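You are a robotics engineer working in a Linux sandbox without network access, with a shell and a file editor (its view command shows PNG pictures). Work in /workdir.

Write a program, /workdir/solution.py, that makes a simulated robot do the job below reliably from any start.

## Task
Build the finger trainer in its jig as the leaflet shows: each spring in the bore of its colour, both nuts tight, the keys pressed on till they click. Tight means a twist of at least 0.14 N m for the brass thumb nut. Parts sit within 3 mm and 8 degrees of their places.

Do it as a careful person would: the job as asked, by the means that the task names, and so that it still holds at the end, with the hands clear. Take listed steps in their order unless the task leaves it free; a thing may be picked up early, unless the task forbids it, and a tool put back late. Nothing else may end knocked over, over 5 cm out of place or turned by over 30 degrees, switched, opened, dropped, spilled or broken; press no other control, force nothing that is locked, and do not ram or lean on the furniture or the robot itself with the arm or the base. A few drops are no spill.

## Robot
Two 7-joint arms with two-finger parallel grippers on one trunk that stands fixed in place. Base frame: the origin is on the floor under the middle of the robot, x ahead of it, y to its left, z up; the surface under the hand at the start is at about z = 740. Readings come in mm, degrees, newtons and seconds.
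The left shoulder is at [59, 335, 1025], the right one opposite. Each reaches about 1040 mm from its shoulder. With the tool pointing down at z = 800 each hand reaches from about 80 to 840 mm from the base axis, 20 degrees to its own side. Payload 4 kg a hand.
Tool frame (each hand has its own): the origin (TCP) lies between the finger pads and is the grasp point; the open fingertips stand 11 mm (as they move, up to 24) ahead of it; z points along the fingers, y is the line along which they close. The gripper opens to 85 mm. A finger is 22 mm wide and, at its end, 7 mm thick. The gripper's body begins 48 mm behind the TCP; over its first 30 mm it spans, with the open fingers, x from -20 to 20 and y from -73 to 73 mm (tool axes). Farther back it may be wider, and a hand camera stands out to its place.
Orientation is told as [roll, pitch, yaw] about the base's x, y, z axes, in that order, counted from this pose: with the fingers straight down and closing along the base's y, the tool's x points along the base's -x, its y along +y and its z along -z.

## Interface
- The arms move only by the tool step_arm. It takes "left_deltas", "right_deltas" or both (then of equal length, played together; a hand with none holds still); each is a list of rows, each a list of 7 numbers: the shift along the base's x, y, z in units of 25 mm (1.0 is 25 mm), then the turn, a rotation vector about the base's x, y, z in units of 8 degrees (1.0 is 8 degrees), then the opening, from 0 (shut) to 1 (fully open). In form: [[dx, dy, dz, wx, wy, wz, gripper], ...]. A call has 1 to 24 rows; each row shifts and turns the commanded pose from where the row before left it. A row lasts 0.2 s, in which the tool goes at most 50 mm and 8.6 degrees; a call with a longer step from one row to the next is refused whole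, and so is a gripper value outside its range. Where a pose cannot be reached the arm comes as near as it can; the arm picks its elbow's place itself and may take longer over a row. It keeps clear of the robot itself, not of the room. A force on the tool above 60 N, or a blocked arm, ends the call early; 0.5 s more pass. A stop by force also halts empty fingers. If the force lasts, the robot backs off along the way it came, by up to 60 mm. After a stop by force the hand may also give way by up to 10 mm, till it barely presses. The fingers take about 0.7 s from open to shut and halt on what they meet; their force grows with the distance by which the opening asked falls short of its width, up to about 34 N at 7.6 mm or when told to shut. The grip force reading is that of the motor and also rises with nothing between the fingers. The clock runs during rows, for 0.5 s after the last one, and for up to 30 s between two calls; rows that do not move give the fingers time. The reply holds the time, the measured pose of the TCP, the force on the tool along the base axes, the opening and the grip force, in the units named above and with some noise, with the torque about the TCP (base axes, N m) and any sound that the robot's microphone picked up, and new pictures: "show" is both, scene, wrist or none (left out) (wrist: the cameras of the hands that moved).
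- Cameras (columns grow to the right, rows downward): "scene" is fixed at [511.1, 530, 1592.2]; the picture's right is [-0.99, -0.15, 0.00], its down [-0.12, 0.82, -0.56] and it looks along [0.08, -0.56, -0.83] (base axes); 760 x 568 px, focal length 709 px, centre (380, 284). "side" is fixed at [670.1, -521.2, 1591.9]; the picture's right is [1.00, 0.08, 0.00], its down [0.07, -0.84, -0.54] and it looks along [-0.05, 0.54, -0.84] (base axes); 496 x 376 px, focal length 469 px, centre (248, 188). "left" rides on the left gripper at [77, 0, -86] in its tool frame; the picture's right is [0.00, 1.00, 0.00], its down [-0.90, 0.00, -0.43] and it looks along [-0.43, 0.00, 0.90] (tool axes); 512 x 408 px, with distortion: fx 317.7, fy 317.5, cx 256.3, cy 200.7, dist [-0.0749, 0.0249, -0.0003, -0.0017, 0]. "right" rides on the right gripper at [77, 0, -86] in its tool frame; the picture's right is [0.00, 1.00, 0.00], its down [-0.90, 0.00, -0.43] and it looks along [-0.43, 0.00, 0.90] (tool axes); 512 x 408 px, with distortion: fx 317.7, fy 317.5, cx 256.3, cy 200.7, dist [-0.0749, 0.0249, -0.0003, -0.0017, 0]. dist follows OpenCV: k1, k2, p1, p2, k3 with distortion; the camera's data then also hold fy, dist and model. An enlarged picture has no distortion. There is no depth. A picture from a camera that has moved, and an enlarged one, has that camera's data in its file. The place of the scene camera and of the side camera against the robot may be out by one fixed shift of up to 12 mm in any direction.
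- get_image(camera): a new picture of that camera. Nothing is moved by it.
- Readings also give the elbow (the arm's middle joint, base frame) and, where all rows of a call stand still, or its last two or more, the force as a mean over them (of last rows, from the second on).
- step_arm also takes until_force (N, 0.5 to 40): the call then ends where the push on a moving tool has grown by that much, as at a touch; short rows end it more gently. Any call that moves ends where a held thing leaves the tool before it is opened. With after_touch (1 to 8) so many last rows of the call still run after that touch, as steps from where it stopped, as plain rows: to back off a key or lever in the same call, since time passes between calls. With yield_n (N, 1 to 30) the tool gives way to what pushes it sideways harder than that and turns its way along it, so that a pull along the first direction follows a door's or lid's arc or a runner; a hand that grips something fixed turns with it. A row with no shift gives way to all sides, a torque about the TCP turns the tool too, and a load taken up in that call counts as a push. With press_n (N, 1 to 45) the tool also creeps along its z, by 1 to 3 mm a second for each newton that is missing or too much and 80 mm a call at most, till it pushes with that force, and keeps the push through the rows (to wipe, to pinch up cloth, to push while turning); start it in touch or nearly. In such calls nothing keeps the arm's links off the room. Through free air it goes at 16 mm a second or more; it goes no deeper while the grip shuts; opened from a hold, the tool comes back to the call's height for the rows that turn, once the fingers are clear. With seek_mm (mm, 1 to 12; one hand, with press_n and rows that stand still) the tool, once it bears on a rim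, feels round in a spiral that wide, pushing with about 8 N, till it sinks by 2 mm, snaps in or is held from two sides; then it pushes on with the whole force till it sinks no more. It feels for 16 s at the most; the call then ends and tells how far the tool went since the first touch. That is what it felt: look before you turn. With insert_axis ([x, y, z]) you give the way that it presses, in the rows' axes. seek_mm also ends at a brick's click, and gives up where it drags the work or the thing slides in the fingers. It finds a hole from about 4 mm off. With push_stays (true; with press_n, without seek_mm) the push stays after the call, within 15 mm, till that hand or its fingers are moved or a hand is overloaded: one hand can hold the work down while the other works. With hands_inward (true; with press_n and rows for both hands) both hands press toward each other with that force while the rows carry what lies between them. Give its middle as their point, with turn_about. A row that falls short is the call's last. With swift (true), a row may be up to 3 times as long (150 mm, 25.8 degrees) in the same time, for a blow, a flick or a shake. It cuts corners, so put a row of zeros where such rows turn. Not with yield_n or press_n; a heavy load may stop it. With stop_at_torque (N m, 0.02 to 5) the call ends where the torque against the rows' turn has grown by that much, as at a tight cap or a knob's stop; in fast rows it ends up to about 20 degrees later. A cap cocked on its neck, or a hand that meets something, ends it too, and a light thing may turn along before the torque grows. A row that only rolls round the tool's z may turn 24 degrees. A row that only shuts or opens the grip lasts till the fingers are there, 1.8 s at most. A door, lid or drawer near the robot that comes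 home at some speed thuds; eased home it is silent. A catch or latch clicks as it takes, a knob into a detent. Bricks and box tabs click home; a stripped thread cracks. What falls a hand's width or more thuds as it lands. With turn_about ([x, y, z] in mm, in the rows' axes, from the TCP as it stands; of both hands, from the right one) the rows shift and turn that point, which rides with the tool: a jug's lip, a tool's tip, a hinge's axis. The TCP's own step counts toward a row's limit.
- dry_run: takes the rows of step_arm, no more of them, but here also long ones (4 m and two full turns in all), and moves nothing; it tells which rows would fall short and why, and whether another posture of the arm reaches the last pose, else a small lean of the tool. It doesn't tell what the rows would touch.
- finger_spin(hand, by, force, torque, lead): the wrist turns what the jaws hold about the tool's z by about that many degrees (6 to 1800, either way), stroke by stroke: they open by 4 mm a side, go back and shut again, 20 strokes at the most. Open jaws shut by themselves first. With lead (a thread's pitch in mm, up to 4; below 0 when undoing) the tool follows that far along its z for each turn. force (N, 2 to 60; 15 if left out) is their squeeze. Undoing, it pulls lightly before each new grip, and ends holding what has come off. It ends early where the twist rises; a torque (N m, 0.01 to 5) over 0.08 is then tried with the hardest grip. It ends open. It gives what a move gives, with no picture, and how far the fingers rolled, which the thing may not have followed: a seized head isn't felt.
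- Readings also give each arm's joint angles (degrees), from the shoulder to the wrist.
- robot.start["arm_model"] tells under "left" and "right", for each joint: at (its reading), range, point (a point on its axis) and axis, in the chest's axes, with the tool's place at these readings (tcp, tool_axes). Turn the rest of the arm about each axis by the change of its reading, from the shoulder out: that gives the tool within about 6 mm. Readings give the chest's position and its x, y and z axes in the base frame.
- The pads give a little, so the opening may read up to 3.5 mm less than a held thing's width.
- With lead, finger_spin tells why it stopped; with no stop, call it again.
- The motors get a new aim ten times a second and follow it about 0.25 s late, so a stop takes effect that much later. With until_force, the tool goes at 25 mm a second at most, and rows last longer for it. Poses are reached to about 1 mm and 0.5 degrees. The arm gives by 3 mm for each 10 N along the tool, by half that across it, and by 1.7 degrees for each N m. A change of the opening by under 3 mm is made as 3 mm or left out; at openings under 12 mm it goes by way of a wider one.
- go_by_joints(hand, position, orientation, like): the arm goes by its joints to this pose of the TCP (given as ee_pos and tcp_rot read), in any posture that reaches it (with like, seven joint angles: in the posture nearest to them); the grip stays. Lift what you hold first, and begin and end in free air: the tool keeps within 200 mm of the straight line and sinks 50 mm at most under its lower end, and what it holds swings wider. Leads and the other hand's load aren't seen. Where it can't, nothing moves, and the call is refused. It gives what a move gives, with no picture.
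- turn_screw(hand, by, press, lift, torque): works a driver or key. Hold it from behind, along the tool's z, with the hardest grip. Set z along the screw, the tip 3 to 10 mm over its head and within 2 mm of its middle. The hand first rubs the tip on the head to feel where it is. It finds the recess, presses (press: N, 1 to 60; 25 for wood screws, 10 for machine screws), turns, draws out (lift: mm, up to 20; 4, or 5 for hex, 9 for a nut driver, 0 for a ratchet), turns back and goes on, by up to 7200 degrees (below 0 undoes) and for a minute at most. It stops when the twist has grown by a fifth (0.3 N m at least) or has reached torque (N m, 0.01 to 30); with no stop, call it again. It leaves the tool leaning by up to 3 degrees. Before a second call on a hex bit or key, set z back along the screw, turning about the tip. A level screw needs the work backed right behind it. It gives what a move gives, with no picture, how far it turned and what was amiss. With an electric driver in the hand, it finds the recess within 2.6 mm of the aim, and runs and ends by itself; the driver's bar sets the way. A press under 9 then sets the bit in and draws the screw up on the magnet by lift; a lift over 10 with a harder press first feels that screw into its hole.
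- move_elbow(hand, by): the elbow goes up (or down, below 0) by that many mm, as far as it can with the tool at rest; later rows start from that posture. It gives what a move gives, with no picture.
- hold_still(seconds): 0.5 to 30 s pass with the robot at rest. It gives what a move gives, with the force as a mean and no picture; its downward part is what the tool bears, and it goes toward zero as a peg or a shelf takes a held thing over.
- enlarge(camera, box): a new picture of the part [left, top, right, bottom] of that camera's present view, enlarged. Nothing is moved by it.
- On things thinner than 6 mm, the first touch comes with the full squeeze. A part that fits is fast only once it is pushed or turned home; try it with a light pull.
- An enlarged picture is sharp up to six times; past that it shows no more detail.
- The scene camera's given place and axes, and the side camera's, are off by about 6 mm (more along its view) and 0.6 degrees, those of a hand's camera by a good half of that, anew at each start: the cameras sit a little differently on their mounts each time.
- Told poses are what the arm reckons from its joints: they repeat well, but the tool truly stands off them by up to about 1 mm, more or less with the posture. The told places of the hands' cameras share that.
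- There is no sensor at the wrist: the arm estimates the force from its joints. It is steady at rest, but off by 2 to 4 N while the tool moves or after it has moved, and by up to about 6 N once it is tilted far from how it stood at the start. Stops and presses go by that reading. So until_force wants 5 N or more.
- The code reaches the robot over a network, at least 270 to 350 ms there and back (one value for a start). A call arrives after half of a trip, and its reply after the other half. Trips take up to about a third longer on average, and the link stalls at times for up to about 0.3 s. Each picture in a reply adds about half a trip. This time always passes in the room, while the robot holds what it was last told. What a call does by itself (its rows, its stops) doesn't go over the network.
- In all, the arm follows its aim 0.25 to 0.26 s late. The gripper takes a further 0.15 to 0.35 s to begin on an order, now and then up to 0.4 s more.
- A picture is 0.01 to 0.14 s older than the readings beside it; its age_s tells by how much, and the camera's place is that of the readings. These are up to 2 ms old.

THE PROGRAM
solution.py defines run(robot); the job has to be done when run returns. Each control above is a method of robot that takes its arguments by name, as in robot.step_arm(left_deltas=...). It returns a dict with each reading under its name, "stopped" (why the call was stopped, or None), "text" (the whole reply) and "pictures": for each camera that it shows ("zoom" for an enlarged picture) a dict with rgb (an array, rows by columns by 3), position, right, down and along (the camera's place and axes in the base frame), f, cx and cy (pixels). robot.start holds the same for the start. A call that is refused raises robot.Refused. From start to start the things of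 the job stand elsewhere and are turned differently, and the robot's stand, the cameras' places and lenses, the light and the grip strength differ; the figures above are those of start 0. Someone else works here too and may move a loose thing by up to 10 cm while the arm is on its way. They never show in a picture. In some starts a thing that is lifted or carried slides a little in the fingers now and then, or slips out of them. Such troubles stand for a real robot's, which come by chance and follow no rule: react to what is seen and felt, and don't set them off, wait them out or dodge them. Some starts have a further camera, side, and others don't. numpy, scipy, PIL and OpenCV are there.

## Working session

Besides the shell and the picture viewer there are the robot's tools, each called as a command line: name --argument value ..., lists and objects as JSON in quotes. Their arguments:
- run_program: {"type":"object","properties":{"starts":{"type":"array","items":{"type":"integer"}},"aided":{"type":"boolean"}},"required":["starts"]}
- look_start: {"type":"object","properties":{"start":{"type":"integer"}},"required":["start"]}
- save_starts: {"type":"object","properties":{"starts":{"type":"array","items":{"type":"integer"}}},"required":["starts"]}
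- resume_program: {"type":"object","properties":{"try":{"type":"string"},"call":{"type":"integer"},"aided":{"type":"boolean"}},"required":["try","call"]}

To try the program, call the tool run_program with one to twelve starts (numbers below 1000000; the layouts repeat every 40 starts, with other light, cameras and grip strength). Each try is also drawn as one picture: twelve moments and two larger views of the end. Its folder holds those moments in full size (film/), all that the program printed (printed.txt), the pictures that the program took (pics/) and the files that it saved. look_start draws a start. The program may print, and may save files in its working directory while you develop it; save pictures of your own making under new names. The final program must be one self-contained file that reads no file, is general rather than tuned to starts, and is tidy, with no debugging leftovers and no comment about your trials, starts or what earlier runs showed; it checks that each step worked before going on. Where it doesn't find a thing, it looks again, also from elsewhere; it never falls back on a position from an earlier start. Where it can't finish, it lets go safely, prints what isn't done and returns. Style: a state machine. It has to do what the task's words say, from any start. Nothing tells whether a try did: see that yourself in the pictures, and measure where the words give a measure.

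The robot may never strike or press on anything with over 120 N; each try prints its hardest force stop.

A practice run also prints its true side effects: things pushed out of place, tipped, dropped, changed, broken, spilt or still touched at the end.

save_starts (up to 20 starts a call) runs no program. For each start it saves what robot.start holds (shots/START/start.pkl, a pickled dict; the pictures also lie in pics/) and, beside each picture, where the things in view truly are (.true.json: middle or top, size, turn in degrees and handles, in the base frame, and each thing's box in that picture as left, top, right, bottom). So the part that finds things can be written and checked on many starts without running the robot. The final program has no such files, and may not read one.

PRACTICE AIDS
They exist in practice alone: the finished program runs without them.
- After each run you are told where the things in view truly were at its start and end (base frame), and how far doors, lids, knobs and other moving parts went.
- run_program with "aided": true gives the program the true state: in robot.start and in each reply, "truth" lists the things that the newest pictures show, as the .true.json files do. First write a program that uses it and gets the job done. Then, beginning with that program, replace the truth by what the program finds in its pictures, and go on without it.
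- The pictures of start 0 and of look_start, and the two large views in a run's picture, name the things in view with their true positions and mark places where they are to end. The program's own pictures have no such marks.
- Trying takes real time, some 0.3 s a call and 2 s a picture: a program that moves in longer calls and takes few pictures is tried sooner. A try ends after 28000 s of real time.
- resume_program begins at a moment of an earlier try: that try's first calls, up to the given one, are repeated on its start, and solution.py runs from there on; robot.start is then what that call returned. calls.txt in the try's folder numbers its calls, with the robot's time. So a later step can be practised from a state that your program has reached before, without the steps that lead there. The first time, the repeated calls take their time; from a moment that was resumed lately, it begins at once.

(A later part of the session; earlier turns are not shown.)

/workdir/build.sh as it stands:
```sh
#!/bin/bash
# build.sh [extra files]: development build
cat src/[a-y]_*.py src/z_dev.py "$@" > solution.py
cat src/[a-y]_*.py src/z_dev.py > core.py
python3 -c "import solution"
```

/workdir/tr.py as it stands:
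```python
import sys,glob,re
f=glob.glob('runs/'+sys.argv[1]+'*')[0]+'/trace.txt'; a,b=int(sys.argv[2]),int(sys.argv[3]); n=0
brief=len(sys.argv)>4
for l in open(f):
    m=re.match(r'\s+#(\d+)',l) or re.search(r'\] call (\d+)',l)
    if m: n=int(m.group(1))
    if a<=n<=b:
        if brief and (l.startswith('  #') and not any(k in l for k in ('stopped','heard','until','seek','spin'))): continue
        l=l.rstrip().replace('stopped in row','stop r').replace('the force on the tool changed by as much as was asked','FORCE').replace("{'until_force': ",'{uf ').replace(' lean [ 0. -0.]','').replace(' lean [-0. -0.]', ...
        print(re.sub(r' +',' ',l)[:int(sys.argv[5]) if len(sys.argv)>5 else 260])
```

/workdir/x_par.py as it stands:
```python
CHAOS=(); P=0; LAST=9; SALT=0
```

View /workdir/runs/045_start332/film.png

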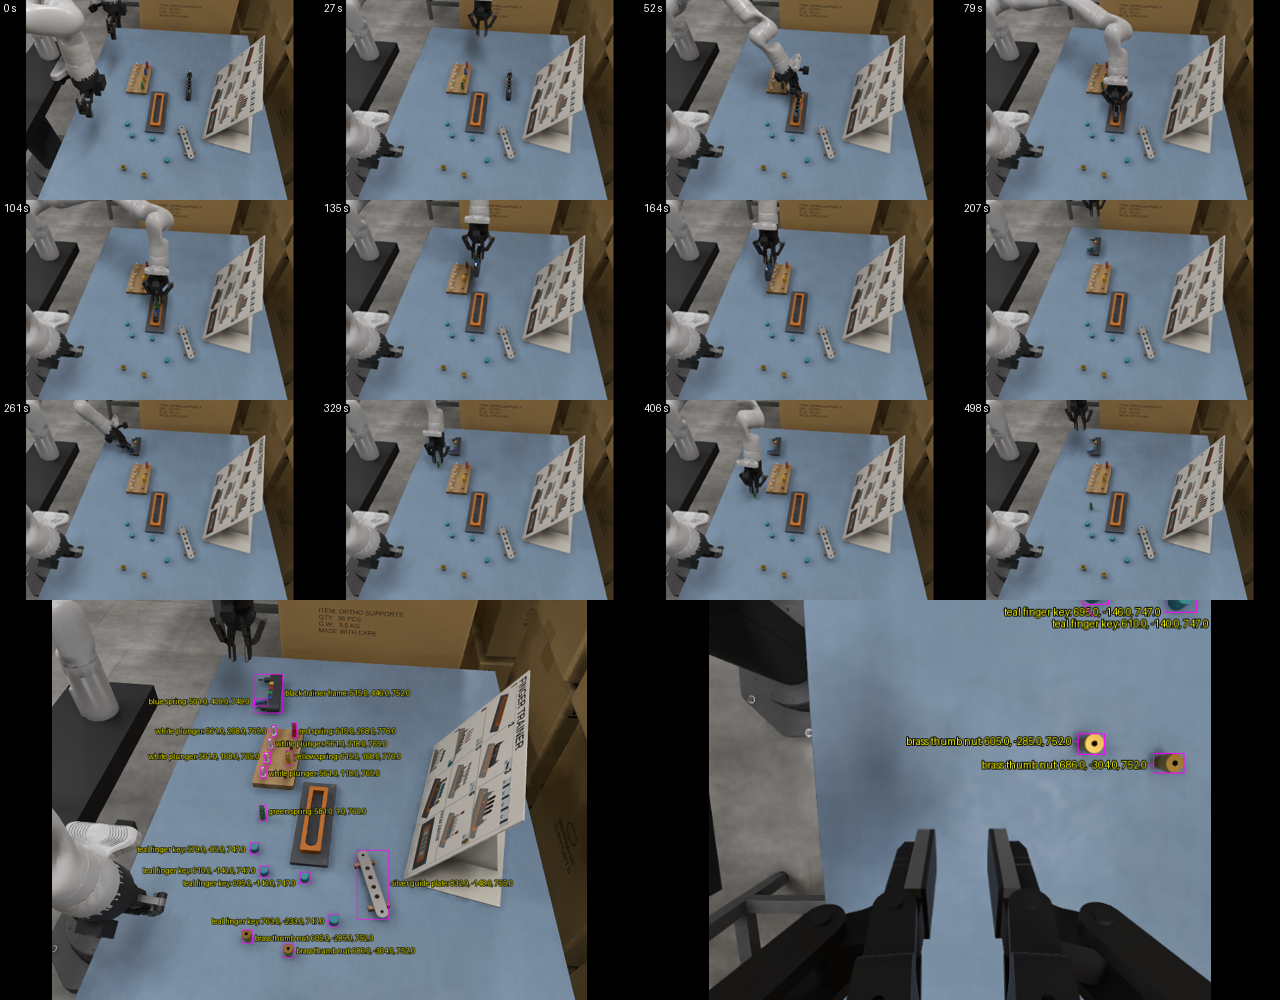

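View /workdir/runs/045_start686/film.png

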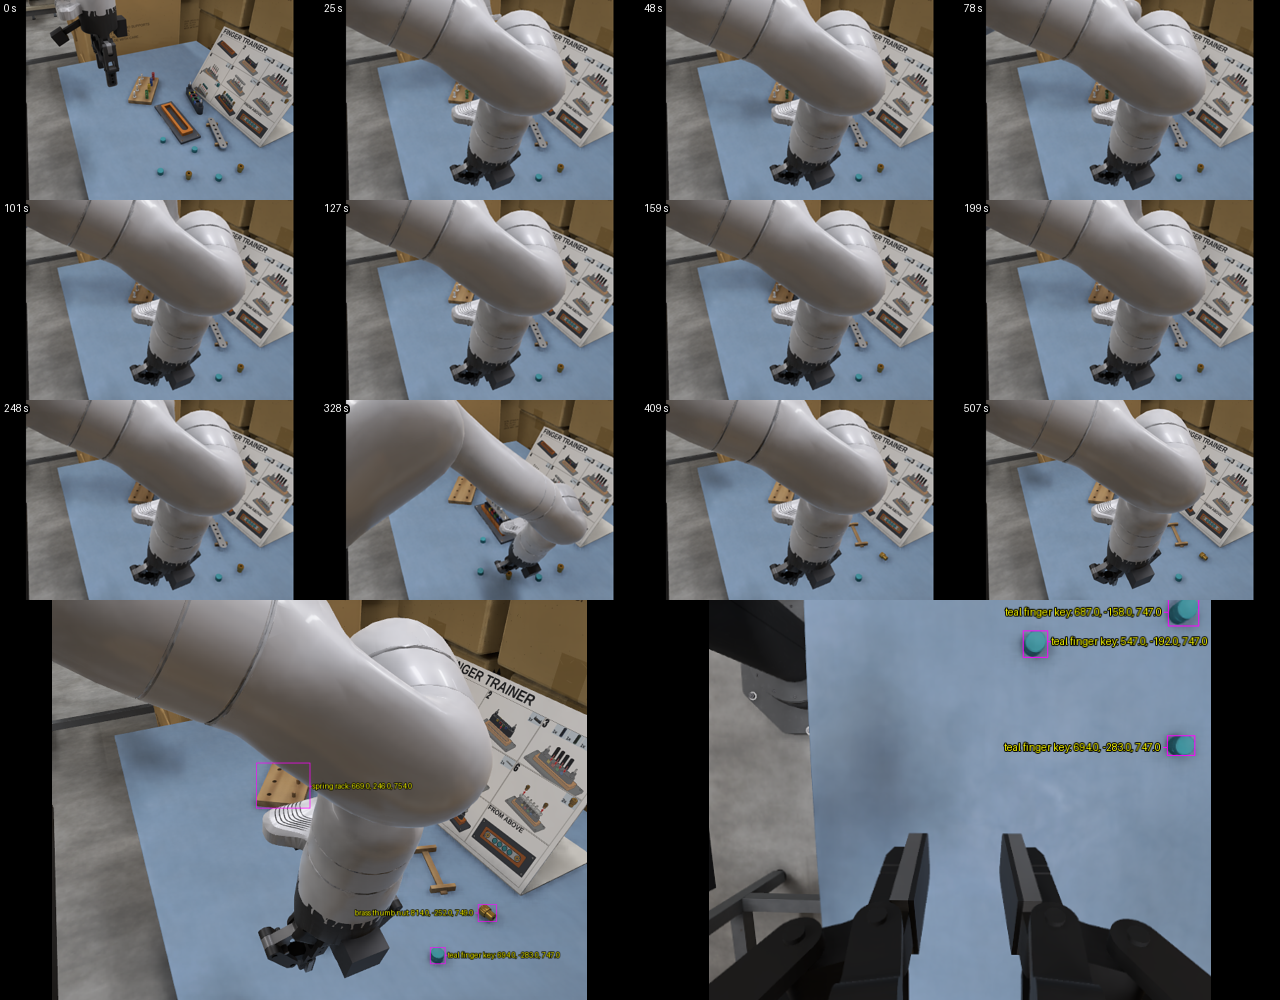

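```bash
cd /workdir; ls runs/045_start332 runs/045_start332/pics | head -80; head -60 runs/045_start332/calls.txt | tr '\n' ';'
```

```text
runs/045_start332:
calls.txt
film
film.png
pics
printed.txt
solution.py

runs/045_start332/pics:
000_left.json
000_left.png
000_right.json
000_right.png
000_scene.json
000_scene.png
000_side.json
000_side.png
003_zoom.json
003_zoom.png
005_zoom.json
005_zoom.png
007_zoom.json
007_zoom.png
011_zoom.json
011_zoom.png
012_zoom.json
012_zoom.png
014_zoom.json
014_zoom.png
017_left.json
017_left.png
019_left.json
019_left.png
020_zoom.json
020_zoom.png
023_left.json
023_left.png
025_left.json
025_left.png
026_zoom.json
026_zoom.png
027_left.json
027_left.png
029_zoom.json
029_zoom.png
034_left.json
034_left.png
035_zoom.json
035_zoom.png
036_zoom.json
036_zoom.png
044_zoom.json
044_zoom.png
047_left.json
047_left.png
048_zoom.json
048_zoom.png
049_left.json
049_left.png
050_zoom.json
050_zoom.png
056_left.json
056_left.png
058_zoom.json
058_zoom.png
059_zoom.json
059_zoom.png
067_zoom.json
067_zoom.png
070_left.json
070_left.png
071_zoom.json
071_zoom.png
072_left.json
072_left.png
073_zoom.json
073_zoom.png
079_left.json
079_left.png
081_zoom.json
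1 3.7 s step_arm;2 4.8 s step_arm;3 5.1 s enlarge;4 5.6 s enlarge;5 7.4 s step_arm;6 7.7 s enlarge;7 12.3 s step_arm;8 13.4 s step_arm;9 13.7 s enlarge;10 14.2 s enlarge;11 16.4 s step_arm;12 16.8 s enlarge;13 20.8 s step_arm;14 21.1 s get_image;15 22.8 s step_arm;16 23.1 s get_image;17 23.6 s enlarge;18 26.7 s step_arm;19 27.0 s get_image;20 29.3 s step_arm;21 29.6 s get_image;22 30.4 s enlarge;23 35.0 s step_arm;24 35.5 s enlarge;25 38.3 s step_arm;26 40.0 s step_arm;27 41.4 s step_arm;28 44.2 s step_arm;29 44.7 s enlarge;30 45.2 s enlarge;31 46.8 s step_arm;32 48.2 s step_arm;33 50.4 s step_arm;34 51.8 s step_arm;35 54.1 s step_arm;36 54.4 s enlarge;37 58.2 s step_arm;38 58.5 s get_image;39 59.1 s enlarge;40 61.3 s step_arm;41 61.8 s enlarge;42 64.5 s step_arm;43 66.1 s step_arm;44 67.5 s step_arm;45 69.4 s step_arm;46 71.5 s step_arm;47 72.0 s enlarge;48 72.5 s enlarge;49 74.0 s step_arm;50 75.2 s step_arm;51 76.2 s step_arm;52 79.3 s step_arm;53 80.5 s step_arm;54 82.5 s step_arm;55 82.8 s enlarge;56 85.9 s step_arm;57 86.2 s get_image;58 86.8 s enlarge;59 89.0 s step_arm;60 89.5 s enlarge;
```

```bash
cd /workdir && sed -n 56,135p runs/045_start332/calls.txt | tr '\n' ';'; ls runs/045_start332/pics | grep png | sed -n 26,60p | tr '\n' ' '; ls runs/045_start332/film; python3 - <<'EOF'
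import cv2,glob,numpy as np,os
def mont(fs,out,cols=4,w=400,h=320):
    ims=[]
    for f in fs:
        im=cv2.resize(cv2.imread(f),(w,h),interpolation=cv2.INTER_AREA); cv2.putText(im,os.path.basename(f),(3,15),0,.5,(0,0,255),1,cv2.LINE_AA); ims.append(im)
    while len(ims)%cols: ims.append(ims[0]*0)
    cv2.imwrite(out,np.vstack([np.hstack(ims[i:i+cols]) for i in range(0,len(ims),cols)]))
fs=sorted(glob.glob('runs/045_start332/pics/*.png')); fs=[f for f in fs if 58<=int(os.path.basename(f)[:3])][:16]
mont(fs,'view/a.png')
EOF
```

```text
56 85.9 s step_arm;57 86.2 s get_image;58 86.8 s enlarge;59 89.0 s step_arm;60 89.5 s enlarge;61 92.2 s step_arm;62 93.6 s step_arm;63 95.0 s step_arm;64 96.7 s step_arm;65 98.5 s step_arm;66 99.0 s enlarge;67 99.5 s enlarge;68 100.9 s step_arm;69 102.1 s step_arm;70 103.2 s step_arm;71 104.2 s step_arm;72 105.2 s step_arm;73 108.3 s step_arm;74 109.5 s step_arm;75 111.5 s step_arm;76 111.9 s enlarge;77 112.4 s enlarge;78 113.6 s step_arm;79 115.4 s step_arm;80 115.7 s get_image;81 119.2 s step_arm;82 122.2 s step_arm;83 122.5 s get_image;84 125.2 s step_arm;85 125.5 s get_image;86 128.0 s step_arm;87 128.3 s get_image;88 131.2 s step_arm;89 135.0 s step_arm;90 135.3 s get_image;91 138.8 s step_arm;92 139.1 s get_image;93 141.7 s step_arm;94 142.0 s get_image;95 145.2 s step_arm;96 145.6 s get_image;97 148.2 s step_arm;98 151.0 s step_arm;99 151.3 s get_image;100 153.6 s step_arm;101 153.9 s get_image;102 156.8 s step_arm;103 157.1 s get_image;104 159.0 s step_arm;105 159.3 s get_image;106 161.6 s step_arm;107 164.2 s step_arm;108 164.5 s get_image;109 168.7 s step_arm;110 169.0 s get_image;111 171.5 s step_arm;112 171.8 s get_image;113 175.1 s step_arm;114 175.4 s get_image;115 178.5 s step_arm;116 181.7 s step_arm;117 182.1 s get_image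;118 184.5 s step_arm;119 184.8 s get_image;120 187.7 s step_arm;121 188.0 s get_image;122 189.8 s step_arm;123 190.2 s get_image;124 193.2 s step_arm;125 196.6 s step_arm;126 196.9 s get_image;127 200.3 s step_arm;128 200.7 s get_image;129 202.9 s step_arm;130 203.2 s get_image;131 206.5 s step_arm;132 206.8 s get_image;133 207.4 s enlarge;134 209.2 s step_arm;135 209.5 s get_image;050_zoom.png 056_left.png 058_zoom.png 059_zoom.png 067_zoom.png 070_left.png 071_zoom.png 072_left.png 073_zoom.png 079_left.png 081_zoom.png 082_zoom.png 093_zoom.png 094_zoom.png 097_left.png 101_right.png 103_right.png 106_right.png 110_left.png 112_left.png 114_left.png 117_left.png 120_right.png 123_right.png 125_right.png 127_right.png 131_left.png 133_left.png 135_left.png 138_left.png 141_right.png 144_right.png 146_right.png 148_right.png 152_left.png 00_0s.png
01_27s.png
02_52s.png
03_79s.png
04_104s.png
05_135s.png
06_164s.png
07_207s.png
08_261s.png
09_329s.png
10_406s.png
11_498s.png
```

View /workdir/view/a.png

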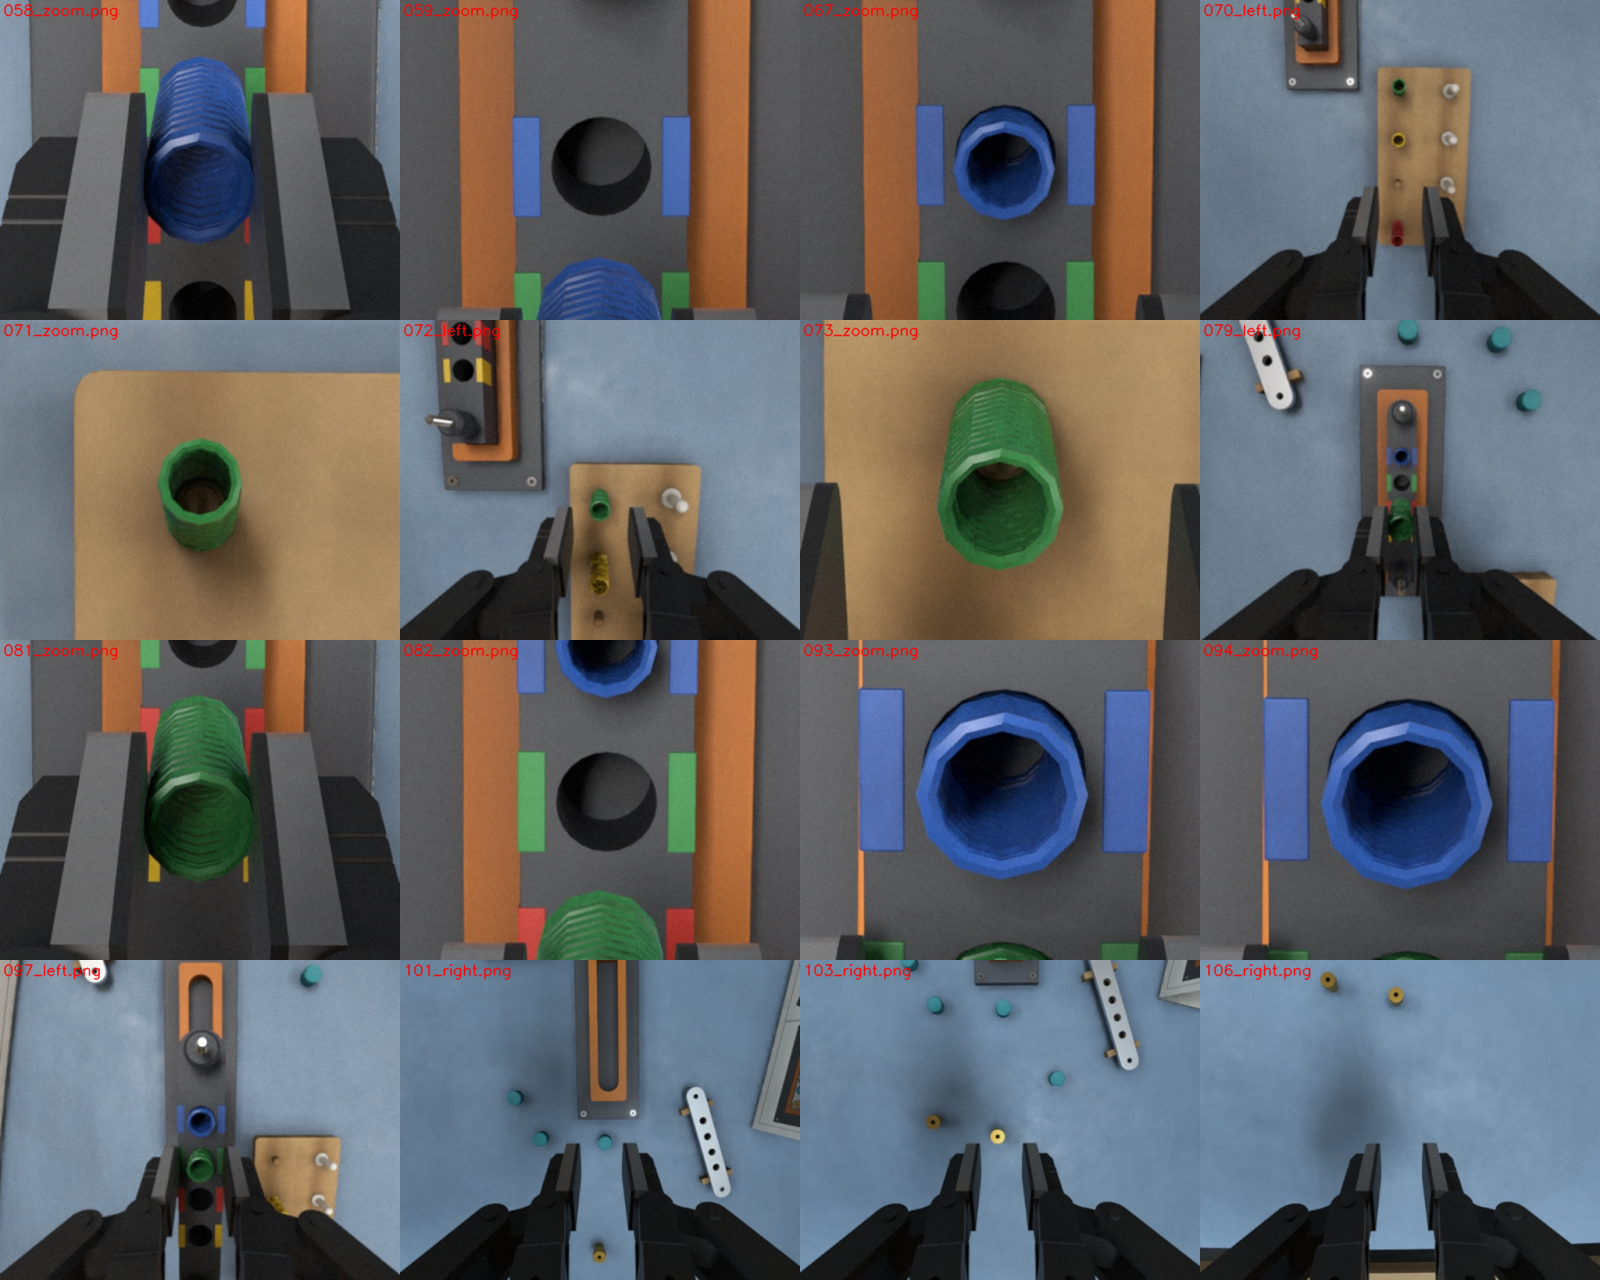

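```bash
cd /workdir && cp solution.py old/solution_045.py && echo "CHAOS=(); P=0; LAST=11; SALT=0" > x_par.py && ./build.sh x_chaos.py x_par.py && python3 - <<'EOF'
import cv2,glob,numpy as np,os
def mont(fs,out,cols=5,w=360,h=288):
    ims=[]
    for f in fs:
        im=cv2.resize(cv2.imread(f),(w,h),interpolation=cv2.INTER_AREA); cv2.putText(im,os.path.basename(f),(3,15),0,.5,(0,0,255),1,cv2.LINE_AA); ims.append(im)
    while len(ims)%cols: ims.append(ims[0]*0)
    cv2.imwrite(out,np.vstack([np.hstack(ims[i:i+cols]) for i in range(0,len(ims),cols)]))
fs=sorted(glob.glob('runs/045_start686/pics/*.png')); print(len(fs),[os.path.basename(f)[:-4] for f in fs[80:]])
mont(fs[96:121],'view/a.png')
EOF
```

```text
155 ['218_left', '219_zoom', '225_left', '226_zoom', '227_zoom', '236_zoom', '239_right', '241_right', '242_zoom', '243_right', '245_zoom', '250_right', '251_zoom', '252_zoom', '262_zoom', '264_right', '266_right', '267_zoom', '268_right', '270_zoom', '275_right', '276_zoom', '277_zoom', '289_zoom', '291_right', '292_zoom', '293_right', '294_zoom', '302_right', '304_right', '305_zoom', '307_right', '308_zoom', '310_right', '311_zoom', '314_right', '316_right', '318_right', '321_left', '323_left', '325_left', '329_right', '331_right', '333_right', '335_right', '336_zoom', '338_right', '339_zoom', '341_right', '342_zoom', '344_right', '348_left', '349_zoom', '351_left', '352_zoom', '354_left', '355_zoom', '357_left', '359_left', '361_left', '362_zoom', '365_left', '366_zoom', '368_left', '369_zoom', '371_left', '373_left', '375_left', '377_left', '379_left', '383_right', '385_right', '387_right', '389_right', '392_left']
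```

View /workdir/view/a.png

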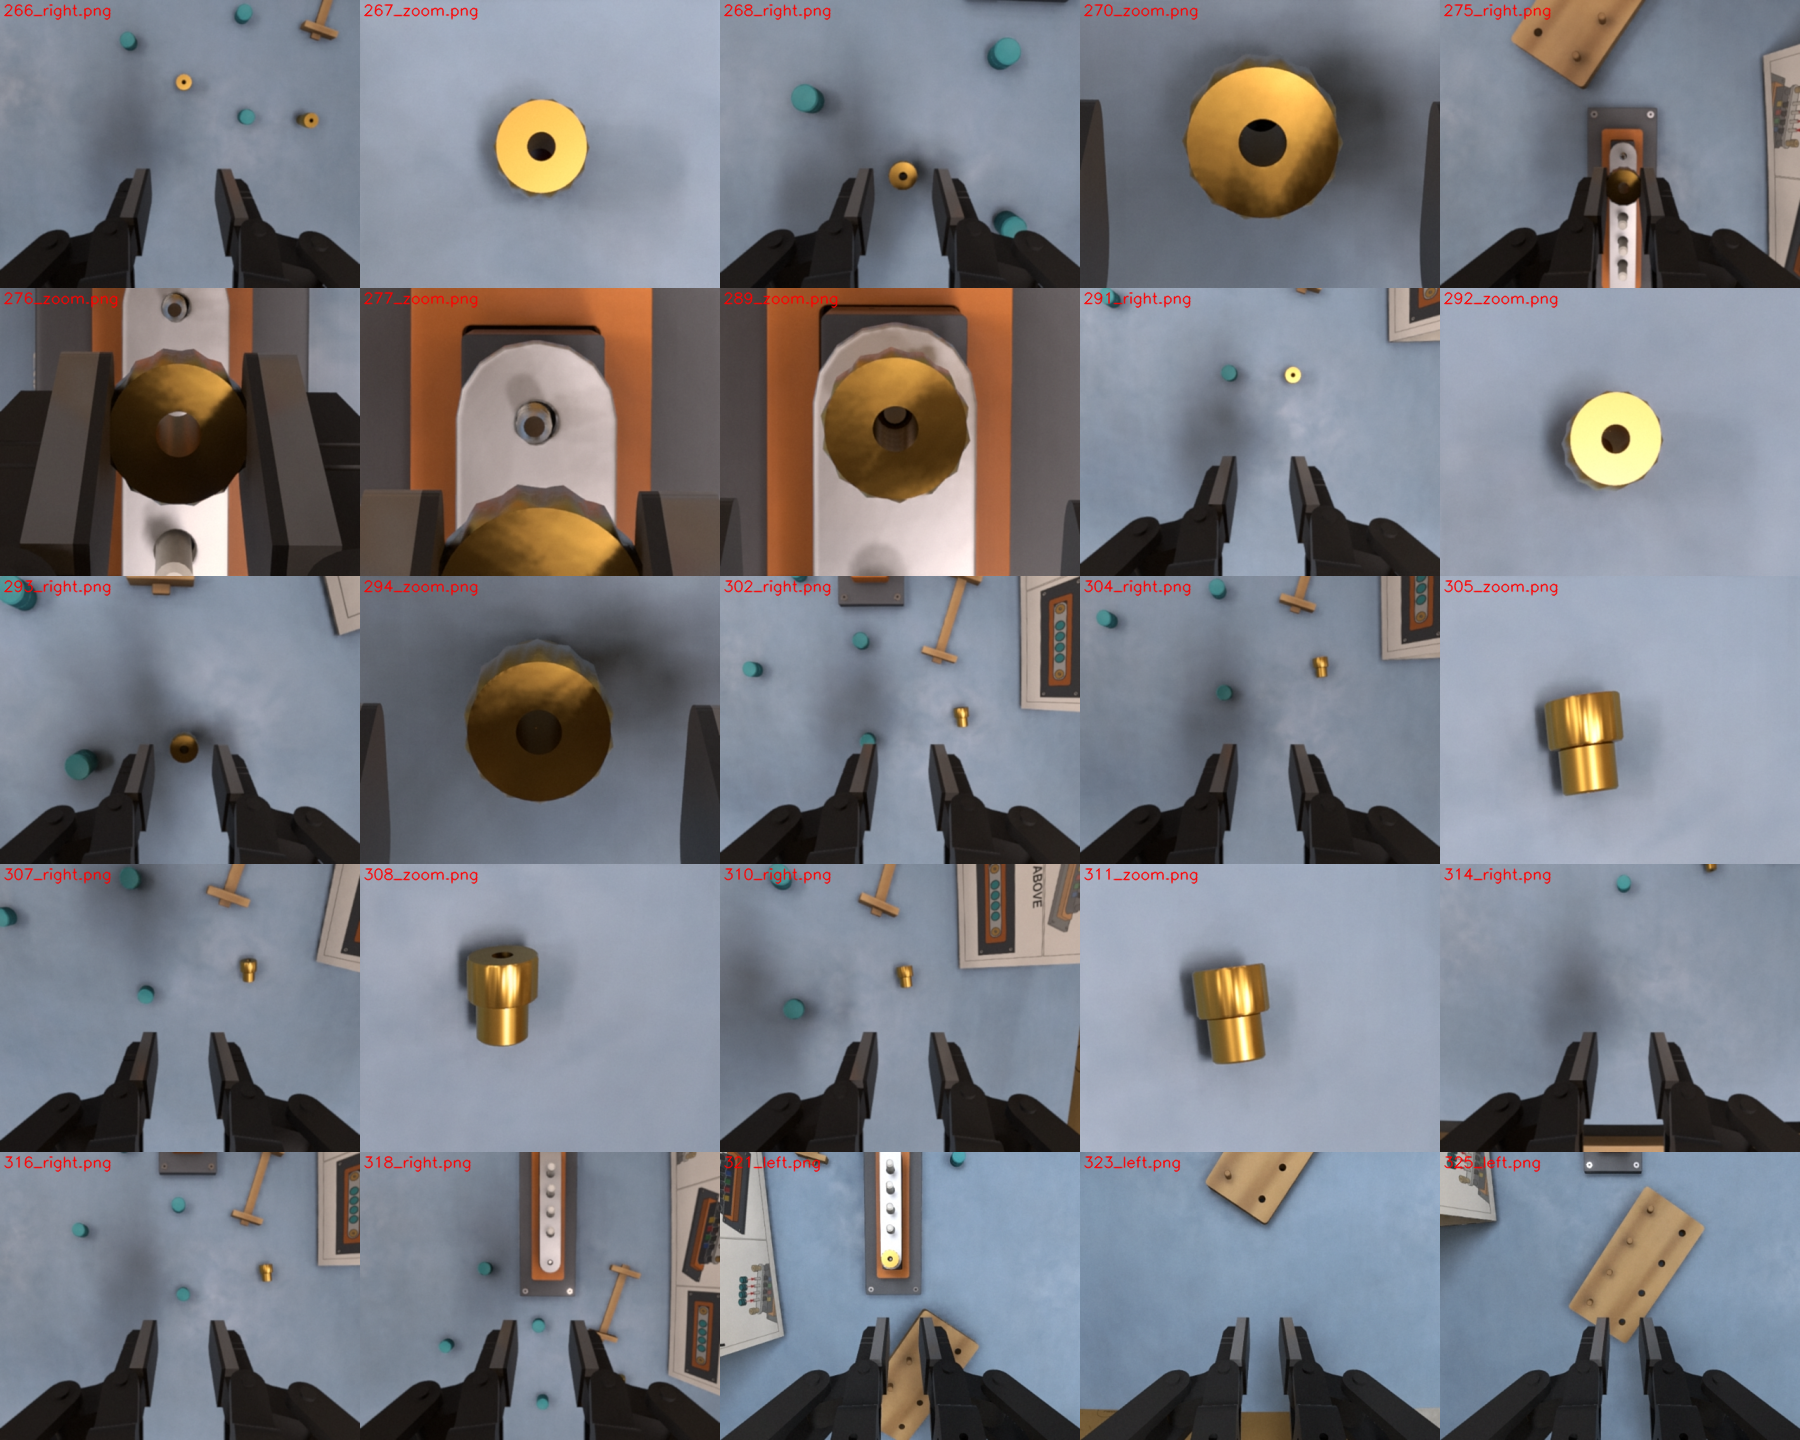

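run_program --starts '[332,686]' --aided true

```text
start 332: the program ran to its end; ended at 402 s after 263 calls; force stops 0; side effects: none; picture: runs/046_start332/film.png
truly, at the start (base frame, mm): black trainer frame middle [837.0, 155.0, 775.0], turned -90.0 degrees; silver guide plate middle [832.0, -148.0, 755.0], turned -71.0 degrees; yellow spring middle [615.0, 168.0, 776.0], turned -90.0 degrees; white plunger middle [561.0, 268.0, 765.0], turned -90.0 degrees; red spring middle [615.0, 268.0, 776.0], turned -90.0 degrees; white plunger middle [561.0, 218.0, 765.0], turned -90.0 degrees; green spring middle [615.0, 118.0, 776.0], turned -90.0 degrees; white plunger middle [561.0, 168.0, 765.0], turned -90.0 degrees; blue spring middle [615.0, 218.0, 776.0], turned -90.0 degrees; white plunger middle [561.0, 118.0, 765.0], turned -90.0 degrees; teal finger key middle [579.0, -85.0, 747.0], turned -122.0 degrees; teal finger key middle [695.0, -146.0, 747.0], turned -104.0 degrees; teal finger key middle [610.0, -140.0, 747.0], turned -58.0 degrees; teal finger key middle [763.0, -233.0, 747.0], turned -95.0 degrees; brass thumb nut middle [605.0, -285.0, 752.0], turned -86.0 degrees; brass thumb nut middle [686.0, -304.0, 752.0], turned -105.0 degrees
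truly, at the end (base frame, mm): black trainer frame middle [700.0, 1.0, 785.0], turned -90.0 degrees; silver guide plate middle [701.0, 1.0, 806.0], turned -90.0 degrees; yellow spring middle [700.0, 34.0, 778.0], turned -91.0 degrees; white plunger middle [700.0, 33.0, 807.0], turned -91.0 degrees; red spring middle [700.0, 11.0, 778.0], turned -91.0 degrees; white plunger middle [700.0, 11.0, 807.0], turned -90.0 degrees; green spring middle [700.0, -11.0, 778.0], turned -89.0 degrees; white plunger middle [700.0, -11.0, 807.0], turned -90.0 degrees; blue spring middle [700.0, -32.0, 778.0], turned -89.0 degrees; white plunger middle [701.0, -33.0, 807.0], turned -90.0 degrees; teal finger key middle [579.0, -85.0, 747.0], turned -122.0 degrees; teal finger key middle [695.0, -146.0, 747.0], turned -104.0 degrees; teal finger key middle [610.0, -140.0, 747.0], turned -58.0 degrees; teal finger key middle [763.0, -233.0, 747.0], turned -95.0 degrees; brass thumb nut middle [700.0, 67.0, 826.0], turned -85.0 degrees; brass thumb nut middle [700.0, -65.0, 826.0], turned -113.0 degrees
The finger trainer is built.
5:FIND>FIND@118 5:FIND>FIND@121 | sim 402s real 440s calls 263

start 686: the program ran to its end; ended at 384 s after 264 calls; force stops 0; side effects: none; picture: runs/046_start686/film.png
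truly, at the start (base frame, mm): black trainer frame middle [824.0, 70.0, 775.0], turned -102.0 degrees; silver guide plate middle [797.0, -126.0, 755.0], turned -107.0 degrees; yellow spring middle [678.0, 210.0, 776.0], turned -124.0 degrees; white plunger middle [688.0, 323.0, 765.0], turned -124.0 degrees; red spring middle [733.0, 294.0, 776.0], turned -124.0 degrees; white plunger middle [660.0, 282.0, 765.0], turned -124.0 degrees; green spring middle [650.0, 169.0, 776.0], turned -124.0 degrees; white plunger middle [633.0, 240.0, 765.0], turned -124.0 degrees; blue spring middle [705.0, 252.0, 776.0], turned -124.0 degrees; white plunger middle [605.0, 199.0, 765.0], turned -124.0 degrees; teal finger key middle [687.0, -158.0, 747.0], turned -106.0 degrees; teal finger key middle [547.0, -192.0, 747.0], turned -62.0 degrees; teal finger key middle [610.0, -75.0, 747.0], turned -51.0 degrees; teal finger key middle [694.0, -283.0, 747.0], turned -60.0 degrees; brass thumb nut middle [770.0, -286.0, 752.0], turned -130.0 degrees; brass thumb nut middle [615.0, -243.0, 752.0], turned -103.0 degrees
truly, at the end (base frame, mm): black trainer frame middle [700.0, -1.0, 785.0], turned -90.0 degrees; silver guide plate middle [700.0, -1.0, 806.0], turned -90.0 degrees; yellow spring middle [700.0, 32.0, 778.0], turned -124.0 degrees; white plunger middle [700.0, 31.0, 807.0], turned -123.0 degrees; white plunger middle [700.0, 10.0, 807.0], turned -123.0 degrees; green spring middle [701.0, -12.0, 778.0], turned -124.0 degrees; white plunger middle [700.0, -12.0, 807.0], turned -124.0 degrees; blue spring middle [700.0, -34.0, 778.0], turned -125.0 degrees; white plunger middle [700.0, -35.0, 807.0], turned -124.0 degrees; teal finger key middle [687.0, -158.0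, 747.0], turned -106.0 degrees; teal finger key middle [547.0, -192.0, 747.0], turned -62.0 degrees; teal finger key middle [610.0, -75.0, 747.0], turned -51.0 degrees; teal finger key middle [694.0, -283.0, 747.0], turned -60.0 degrees; brass thumb nut middle [700.0, -67.0, 826.0], turned -114.0 degrees; brass thumb nut middle [700.0, 65.0, 826.0], turned -113.0 degrees; spring rack middle [669.0, 246.0, 754.0], turned -123.0 degrees
The finger trainer is built.
 | sim 384s real 454s calls 264
```

```bash
cd /workdir && cat > solution.py <<'EOF'
def run(robot):
    s = robot.start
    print({k: s[k] for k in s if k.startswith("left_") and "joint" not in k and "elbow" not in k}, s["stopped"])
EOF
python3 tr.py 046_start332 36 110 | grep -v "fit\|hold\|plan" | cut -c1-220 | grep -A9 "^INSERT" | head -70
```

```text
INSERT [put in the blue spring] call 51 t=75
 #52 77.5 l 2x [ -0.1 -6.9 -35. ] -> [700.9, -26.1, 850.8] [-0.1, 17.6, 89.9] F[0.9, 0.2, 1.8] w13.3
 #53 78.7 l 2x [ -0.1 0.1 -11.8] -> [701, -25, 840.1] [-0.1, 17.6, 89.9] F[0.3, 0.7, 1.4] w13.3
 #54 79.7 l 1x [-0.4 -0.5 -0.3] -> [700.9, -26.4, 839.8] [-0.1, 17.6, 89.9] F[0.5, 0.9, 1] w13.3
 #55 80.8 l 1x [-0.3 0.5 -0.1] -> [699.7, -24.9, 839.8] [-0.1, 17.6, 89.9] F[0.9, 1.2, 0.7] w13.3
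 #56 81.8 l 1x [ 0.5 -0.6 -0.1] -> [700.5, -26.1, 839.7] [-0.1, 17.6, 89.9] F[0.9, 0.4, 0.4] w13.3
 #57 84.8 l 11x [ 0. 0. -31.] {uf 7} -> [701.1, -26.2, 810.8] [-0.2, 17.7, 89.9] F[0.5, 1.1, 3.5] w13.3
 held at [0.58 0.73 8.12]
 TRUTH [([701, -33, 778], -90, 0)]
RELEASE [put in the blue spring] call 57 t=85
--
INSERT [put in the green spring] call 72 t=104
 #73 106.2 l 2x [ -0.3 -7.8 -35.3] -> [699.5, -5.4, 850.4] [-0.4, 17.3, 90.4] F[1.2, 0.8, 1.1] w13.3
 #74 107.5 l 2x [ 0.2 0.1 -11.9] -> [700.5, -4.4, 838.9] [-0.5, 17.3, 90.4] F[0.7, 1.2, 1.2] w13.3
 #75 108.5 l 1x [-0.1 -0.4 0. ] -> [700.4, -4.9, 838.9] [-0.5, 17.3, 90.4] F[0.4, 1.5, 0.8] w13.3
 #76 111.5 l 11x [ 0. 0. -31.] {uf 7} -> [700.6, -5.5, 810.2] [-0.5, 17.4, 90.4] F[-0.2, 0.9, 5.6] w13.3
 held at [0.5 0.21 8.26]
 TRUTH [([701, -11, 778], -90, 1)]
RELEASE [put in the green spring] call 76 t=112
 #77 112.8 l 1x [0. 0. 0.] -> [701.3, -5, 809.4] [-0.5, 17.4, 90] F[1.4, 0.5, 4.1] w22.4
 #78 114.8 l 6x [-0.5 8.3 76.1] -> [699.3, 3.2, 884.5] [-0.5, 17.4, 89.9] F[0.4, 0.8, 0.4] w22.4
--
INSERT [put in the red spring] call 91 t=133
 #92 135.1 l 2x [ -0.3 -7.9 -35.6] -> [700.4, 18.4, 851.4] [-0.5, 17.9, 89.9] F[1.9, 1.1, 1.8] w13.3
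 #93 137.2 l 2x [ 0. -0.2 -12. ] -> [700.7, 17.6, 838.5] [-0.5, 17.9, 89.9] F[1, 1.3, 0.1] w13.3
 #94 140.2 l 11x [ 0. 0. -30.1] {uf 7} -> [700.7, 17.2, 810.7] [-0.5, 17.9, 89.9] F[0.1, 1.7, 4.3] w13.3
 held at [0.76 0.17 8.34]
 TRUTH [([701, 10, 778], -90, 0)]
RELEASE [put in the red spring] call 94 t=140
 #95 141.6 l 1x [0. 0. 0.] -> [700.4, 17.1, 809.5] [-0.4, 17.4, 89.9] F[-0.1, 1.5, 2.1] w22.4
 #96 143.7 l 6x [-0.1 8.2 77. ] -> [701, 25.3, 886.7] [-0.7, 17.5, 90.3] F[2.1, 0.3, 0.6] w22.4
CHECK [put in the red spring] call 96 t=144
--
INSERT [put in the yellow spring] call 109 t=160
 #110 162.0 l 2x [ -0.2 -7.7 -35.8] -> [700.2, 38.5, 850.5] [-0.5, 17.8, 90.2] F[1.6, 0.9, -0.6] w13.3
```

resume_program --try "045_start332" --call 72 --aided true

```text
start 332: the program ran to its end; ended at 105 s after 0 calls; force stops 0; side effects: trainer green is still touched; picture: runs/047_start332/film.png
truly, at the start (base frame, mm): black trainer frame middle [837.0, 155.0, 775.0], turned -90.0 degrees; silver guide plate middle [832.0, -148.0, 755.0], turned -71.0 degrees; yellow spring middle [615.0, 168.0, 776.0], turned -90.0 degrees; white plunger middle [561.0, 268.0, 765.0], turned -90.0 degrees; red spring middle [615.0, 268.0, 776.0], turned -90.0 degrees; white plunger middle [561.0, 218.0, 765.0], turned -90.0 degrees; green spring middle [615.0, 118.0, 776.0], turned -90.0 degrees; white plunger middle [561.0, 168.0, 765.0], turned -90.0 degrees; blue spring middle [615.0, 218.0, 776.0], turned -90.0 degrees; white plunger middle [561.0, 118.0, 765.0], turned -90.0 degrees; teal finger key middle [579.0, -85.0, 747.0], turned -122.0 degrees; teal finger key middle [695.0, -146.0, 747.0], turned -104.0 degrees; teal finger key middle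 [610.0, -140.0, 747.0], turned -58.0 degrees; teal finger key middle [763.0, -233.0, 747.0], turned -95.0 degrees; brass thumb nut middle [605.0, -285.0, 752.0], turned -86.0 degrees; brass thumb nut middle [686.0, -304.0, 752.0], turned -105.0 degrees
truly, at the end (base frame, mm): black trainer frame middle [700.0, 0.0, 785.0], turned -90.0 degrees; silver guide plate middle [832.0, -148.0, 755.0], turned -71.0 degrees; yellow spring middle [615.0, 168.0, 776.0], turned -90.0 degrees; white plunger middle [561.0, 268.0, 765.0], turned -90.0 degrees; red spring middle [615.0, 268.0, 776.0], turned -90.0 degrees; white plunger middle [561.0, 218.0, 765.0], turned -90.0 degrees; green spring middle [701.0, -11.0, 806.0], turned -90.0 degrees; white plunger middle [561.0, 168.0, 765.0], turned -90.0 degrees; blue spring middle [701.0, -33.0, 778.0], turned -90.0 degrees; white plunger middle [561.0, 118.0, 765.0], turned -90.0 degrees; teal finger key middle [579.0, -85.0, 747.0], turned -122.0 degrees; teal finger key middle [695.0, -146.0, 747.0], turned -104.0 degrees; teal finger key middle [610.0, -140.0, 747.0], turned -58.0 degrees; teal finger key middle [763.0, -233.0, 747.0], turned -95.0 degrees; brass thumb nut middle [605.0, -285.0, 752.0], turned -86.0 degrees; brass thumb nut middle [686.0, -304.0, 752.0], turned -105.0 degrees
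{'left_ee_pos': [700.9, -4.2, 838.5], 'left_tcp_rot': [0.1, 17.8, 90.3], 'left_contact_force': [1.7, 1.5, 0.7], 'left_ft_torque': [-0.09, 0.11, 0.0], 'left_grip_width': 13.3, 'left_grip_force': 20.1} None
```

resume_program --try "045_start332" --call 73 --aided true

```text
start 332: the program ran to its end; ended at 108 s after 0 calls; force stops 0; side effects: trainer green is still touched; picture: runs/048_start332/film.png
truly, at the start (base frame, mm): black trainer frame middle [837.0, 155.0, 775.0], turned -90.0 degrees; silver guide plate middle [832.0, -148.0, 755.0], turned -71.0 degrees; yellow spring middle [615.0, 168.0, 776.0], turned -90.0 degrees; white plunger middle [561.0, 268.0, 765.0], turned -90.0 degrees; red spring middle [615.0, 268.0, 776.0], turned -90.0 degrees; white plunger middle [561.0, 218.0, 765.0], turned -90.0 degrees; green spring middle [615.0, 118.0, 776.0], turned -90.0 degrees; white plunger middle [561.0, 168.0, 765.0], turned -90.0 degrees; blue spring middle [615.0, 218.0, 776.0], turned -90.0 degrees; white plunger middle [561.0, 118.0, 765.0], turned -90.0 degrees; teal finger key middle [579.0, -85.0, 747.0], turned -122.0 degrees; teal finger key middle [695.0, -146.0, 747.0], turned -104.0 degrees; teal finger key middle [610.0, -140.0, 747.0], turned -58.0 degrees; teal finger key middle [763.0, -233.0, 747.0], turned -95.0 degrees; brass thumb nut middle [605.0, -285.0, 752.0], turned -86.0 degrees; brass thumb nut middle [686.0, -304.0, 752.0], turned -105.0 degrees
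truly, at the end (base frame, mm): black trainer frame middle [701.0, 0.0, 785.0], turned -90.0 degrees; silver guide plate middle [832.0, -148.0, 755.0], turned -71.0 degrees; yellow spring middle [615.0, 168.0, 776.0], turned -90.0 degrees; white plunger middle [561.0, 268.0, 765.0], turned -90.0 degrees; red spring middle [615.0, 268.0, 776.0], turned -90.0 degrees; white plunger middle [561.0, 218.0, 765.0], turned -90.0 degrees; green spring middle [701.0, -11.0, 778.0], turned -90.0 degrees; white plunger middle [561.0, 168.0, 765.0], turned -90.0 degrees; blue spring middle [701.0, -33.0, 778.0], turned -90.0 degrees; white plunger middle [561.0, 118.0, 765.0], turned -90.0 degrees; teal finger key middle [579.0, -85.0, 747.0], turned -122.0 degrees; teal finger key middle [695.0, -146.0, 747.0], turned -104.0 degrees; teal finger key middle [610.0, -140.0, 747.0], turned -58.0 degrees; teal finger key middle [763.0, -233.0, 747.0], turned -95.0 degrees; brass thumb nut middle [605.0, -285.0, 752.0], turned -86.0 degrees; brass thumb nut middle [686.0, -304.0, 752.0], turned -105.0 degrees
{'left_ee_pos': [700.7, -4.2, 810.1], 'left_tcp_rot': [0.1, 17.9, 90.3], 'left_contact_force': [0.6, 1.7, 4.8], 'left_ft_torque': [0.1, 0.17, 0.08], 'left_grip_width': 13.3, 'left_grip_force': 20.1} None
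```

resume_program --try "045_start332" --call 74 --aided true

```text
start 332: the program ran to its end; ended at 110 s after 0 calls; force stops 0; side effects: trainer frame is still touched; picture: runs/049_start332/film.png
truly, at the start (base frame, mm): black trainer frame middle [837.0, 155.0, 775.0], turned -90.0 degrees; silver guide plate middle [832.0, -148.0, 755.0], turned -71.0 degrees; yellow spring middle [615.0, 168.0, 776.0], turned -90.0 degrees; white plunger middle [561.0, 268.0, 765.0], turned -90.0 degrees; red spring middle [615.0, 268.0, 776.0], turned -90.0 degrees; white plunger middle [561.0, 218.0, 765.0], turned -90.0 degrees; green spring middle [615.0, 118.0, 776.0], turned -90.0 degrees; white plunger middle [561.0, 168.0, 765.0], turned -90.0 degrees; blue spring middle [615.0, 218.0, 776.0], turned -90.0 degrees; white plunger middle [561.0, 118.0, 765.0], turned -90.0 degrees; teal finger key middle [579.0, -85.0, 747.0], turned -122.0 degrees; teal finger key middle [695.0, -146.0, 747.0], turned -104.0 degrees; teal finger key middle [610.0, -140.0, 747.0], turned -58.0 degrees; teal finger key middle [763.0, -233.0, 747.0], turned -95.0 degrees; brass thumb nut middle [605.0, -285.0, 752.0], turned -86.0 degrees; brass thumb nut middle [686.0, -304.0, 752.0], turned -105.0 degrees
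truly, at the end (base frame, mm): black trainer frame middle [701.0, 0.0, 785.0], turned -90.0 degrees; silver guide plate middle [832.0, -148.0, 755.0], turned -71.0 degrees; yellow spring middle [615.0, 168.0, 776.0], turned -90.0 degrees; white plunger middle [561.0, 268.0, 765.0], turned -90.0 degrees; red spring middle [615.0, 268.0, 776.0], turned -90.0 degrees; white plunger middle [561.0, 218.0, 765.0], turned -90.0 degrees; green spring middle [701.0, -11.0, 778.0], turned -90.0 degrees; white plunger middle [561.0, 168.0, 765.0], turned -90.0 degrees; blue spring middle [701.0, -33.0, 778.0], turned -90.0 degrees; white plunger middle [561.0, 118.0, 765.0], turned -90.0 degrees; teal finger key middle [579.0, -85.0, 747.0], turned -122.0 degrees; teal finger key middle [695.0, -146.0, 747.0], turned -104.0 degrees; teal finger key middle [610.0, -140.0, 747.0], turned -58.0 degrees; teal finger key middle [763.0, -233.0, 747.0], turned -95.0 degrees; brass thumb nut middle [605.0, -285.0, 752.0], turned -86.0 degrees; brass thumb nut middle [686.0, -304.0, 752.0], turned -105.0 degrees
{'left_ee_pos': [700.6, -4.1, 808.8], 'left_tcp_rot': [0.1, 17.9, 90.3], 'left_contact_force': [1.6, 1.7, 3.8], 'left_mean force': [1.1, 1.66, 4.21], 'left_ft_torque': [0.06, 0.26, 0.08], 'left_grip_width': 22.8, 'left_grip_force': 2.4} None
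```

resume_program --try "045_start332" --call 75 --aided true

```text
start 332: the program ran to its end; ended at 112 s after 0 calls; force stops 0; side effects: trainer frame is still touched; picture: runs/050_start332/film.png
truly, at the start (base frame, mm): black trainer frame middle [837.0, 155.0, 775.0], turned -90.0 degrees; silver guide plate middle [832.0, -148.0, 755.0], turned -71.0 degrees; yellow spring middle [615.0, 168.0, 776.0], turned -90.0 degrees; white plunger middle [561.0, 268.0, 765.0], turned -90.0 degrees; red spring middle [615.0, 268.0, 776.0], turned -90.0 degrees; white plunger middle [561.0, 218.0, 765.0], turned -90.0 degrees; green spring middle [615.0, 118.0, 776.0], turned -90.0 degrees; white plunger middle [561.0, 168.0, 765.0], turned -90.0 degrees; blue spring middle [615.0, 218.0, 776.0], turned -90.0 degrees; white plunger middle [561.0, 118.0, 765.0], turned -90.0 degrees; teal finger key middle [579.0, -85.0, 747.0], turned -122.0 degrees; teal finger key middle [695.0, -146.0, 747.0], turned -104.0 degrees; teal finger key middle [610.0, -140.0, 747.0], turned -58.0 degrees; teal finger key middle [763.0, -233.0, 747.0], turned -95.0 degrees; brass thumb nut middle [605.0, -285.0, 752.0], turned -86.0 degrees; brass thumb nut middle [686.0, -304.0, 752.0], turned -105.0 degrees
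truly, at the end (base frame, mm): black trainer frame middle [700.0, 8.0, 860.0], turned -89.0 degrees; silver guide plate middle [832.0, -148.0, 755.0], turned -71.0 degrees; yellow spring middle [615.0, 168.0, 776.0], turned -90.0 degrees; white plunger middle [561.0, 268.0, 765.0], turned -90.0 degrees; red spring middle [615.0, 268.0, 776.0], turned -90.0 degrees; white plunger middle [561.0, 218.0, 765.0], turned -90.0 degrees; green spring middle [701.0, -3.0, 853.0], turned -90.0 degrees; white plunger middle [561.0, 168.0, 765.0], turned -90.0 degrees; blue spring middle [701.0, -25.0, 854.0], turned -90.0 degrees; white plunger middle [561.0, 118.0, 765.0], turned -90.0 degrees; teal finger key middle [579.0, -85.0, 747.0], turned -122.0 degrees; teal finger key middle [695.0, -146.0, 747.0], turned -104.0 degrees; teal finger key middle [610.0, -140.0, 747.0], turned -58.0 degrees; teal finger key middle [763.0, -233.0, 747.0], turned -95.0 degrees; brass thumb nut middle [605.0, -285.0, 752.0], turned -86.0 degrees; brass thumb nut middle [686.0, -304.0, 752.0], turned -105.0 degrees
{'left_ee_pos': [700.3, 4.3, 883.8], 'left_tcp_rot': [0.1, 18.3, 90.8], 'left_contact_force': [1.4, 0.8, -0.7], 'left_ft_torque': [0.09, 0.18, -0.21], 'left_grip_width': 22.8, 'left_grip_force': 1.7} None
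```

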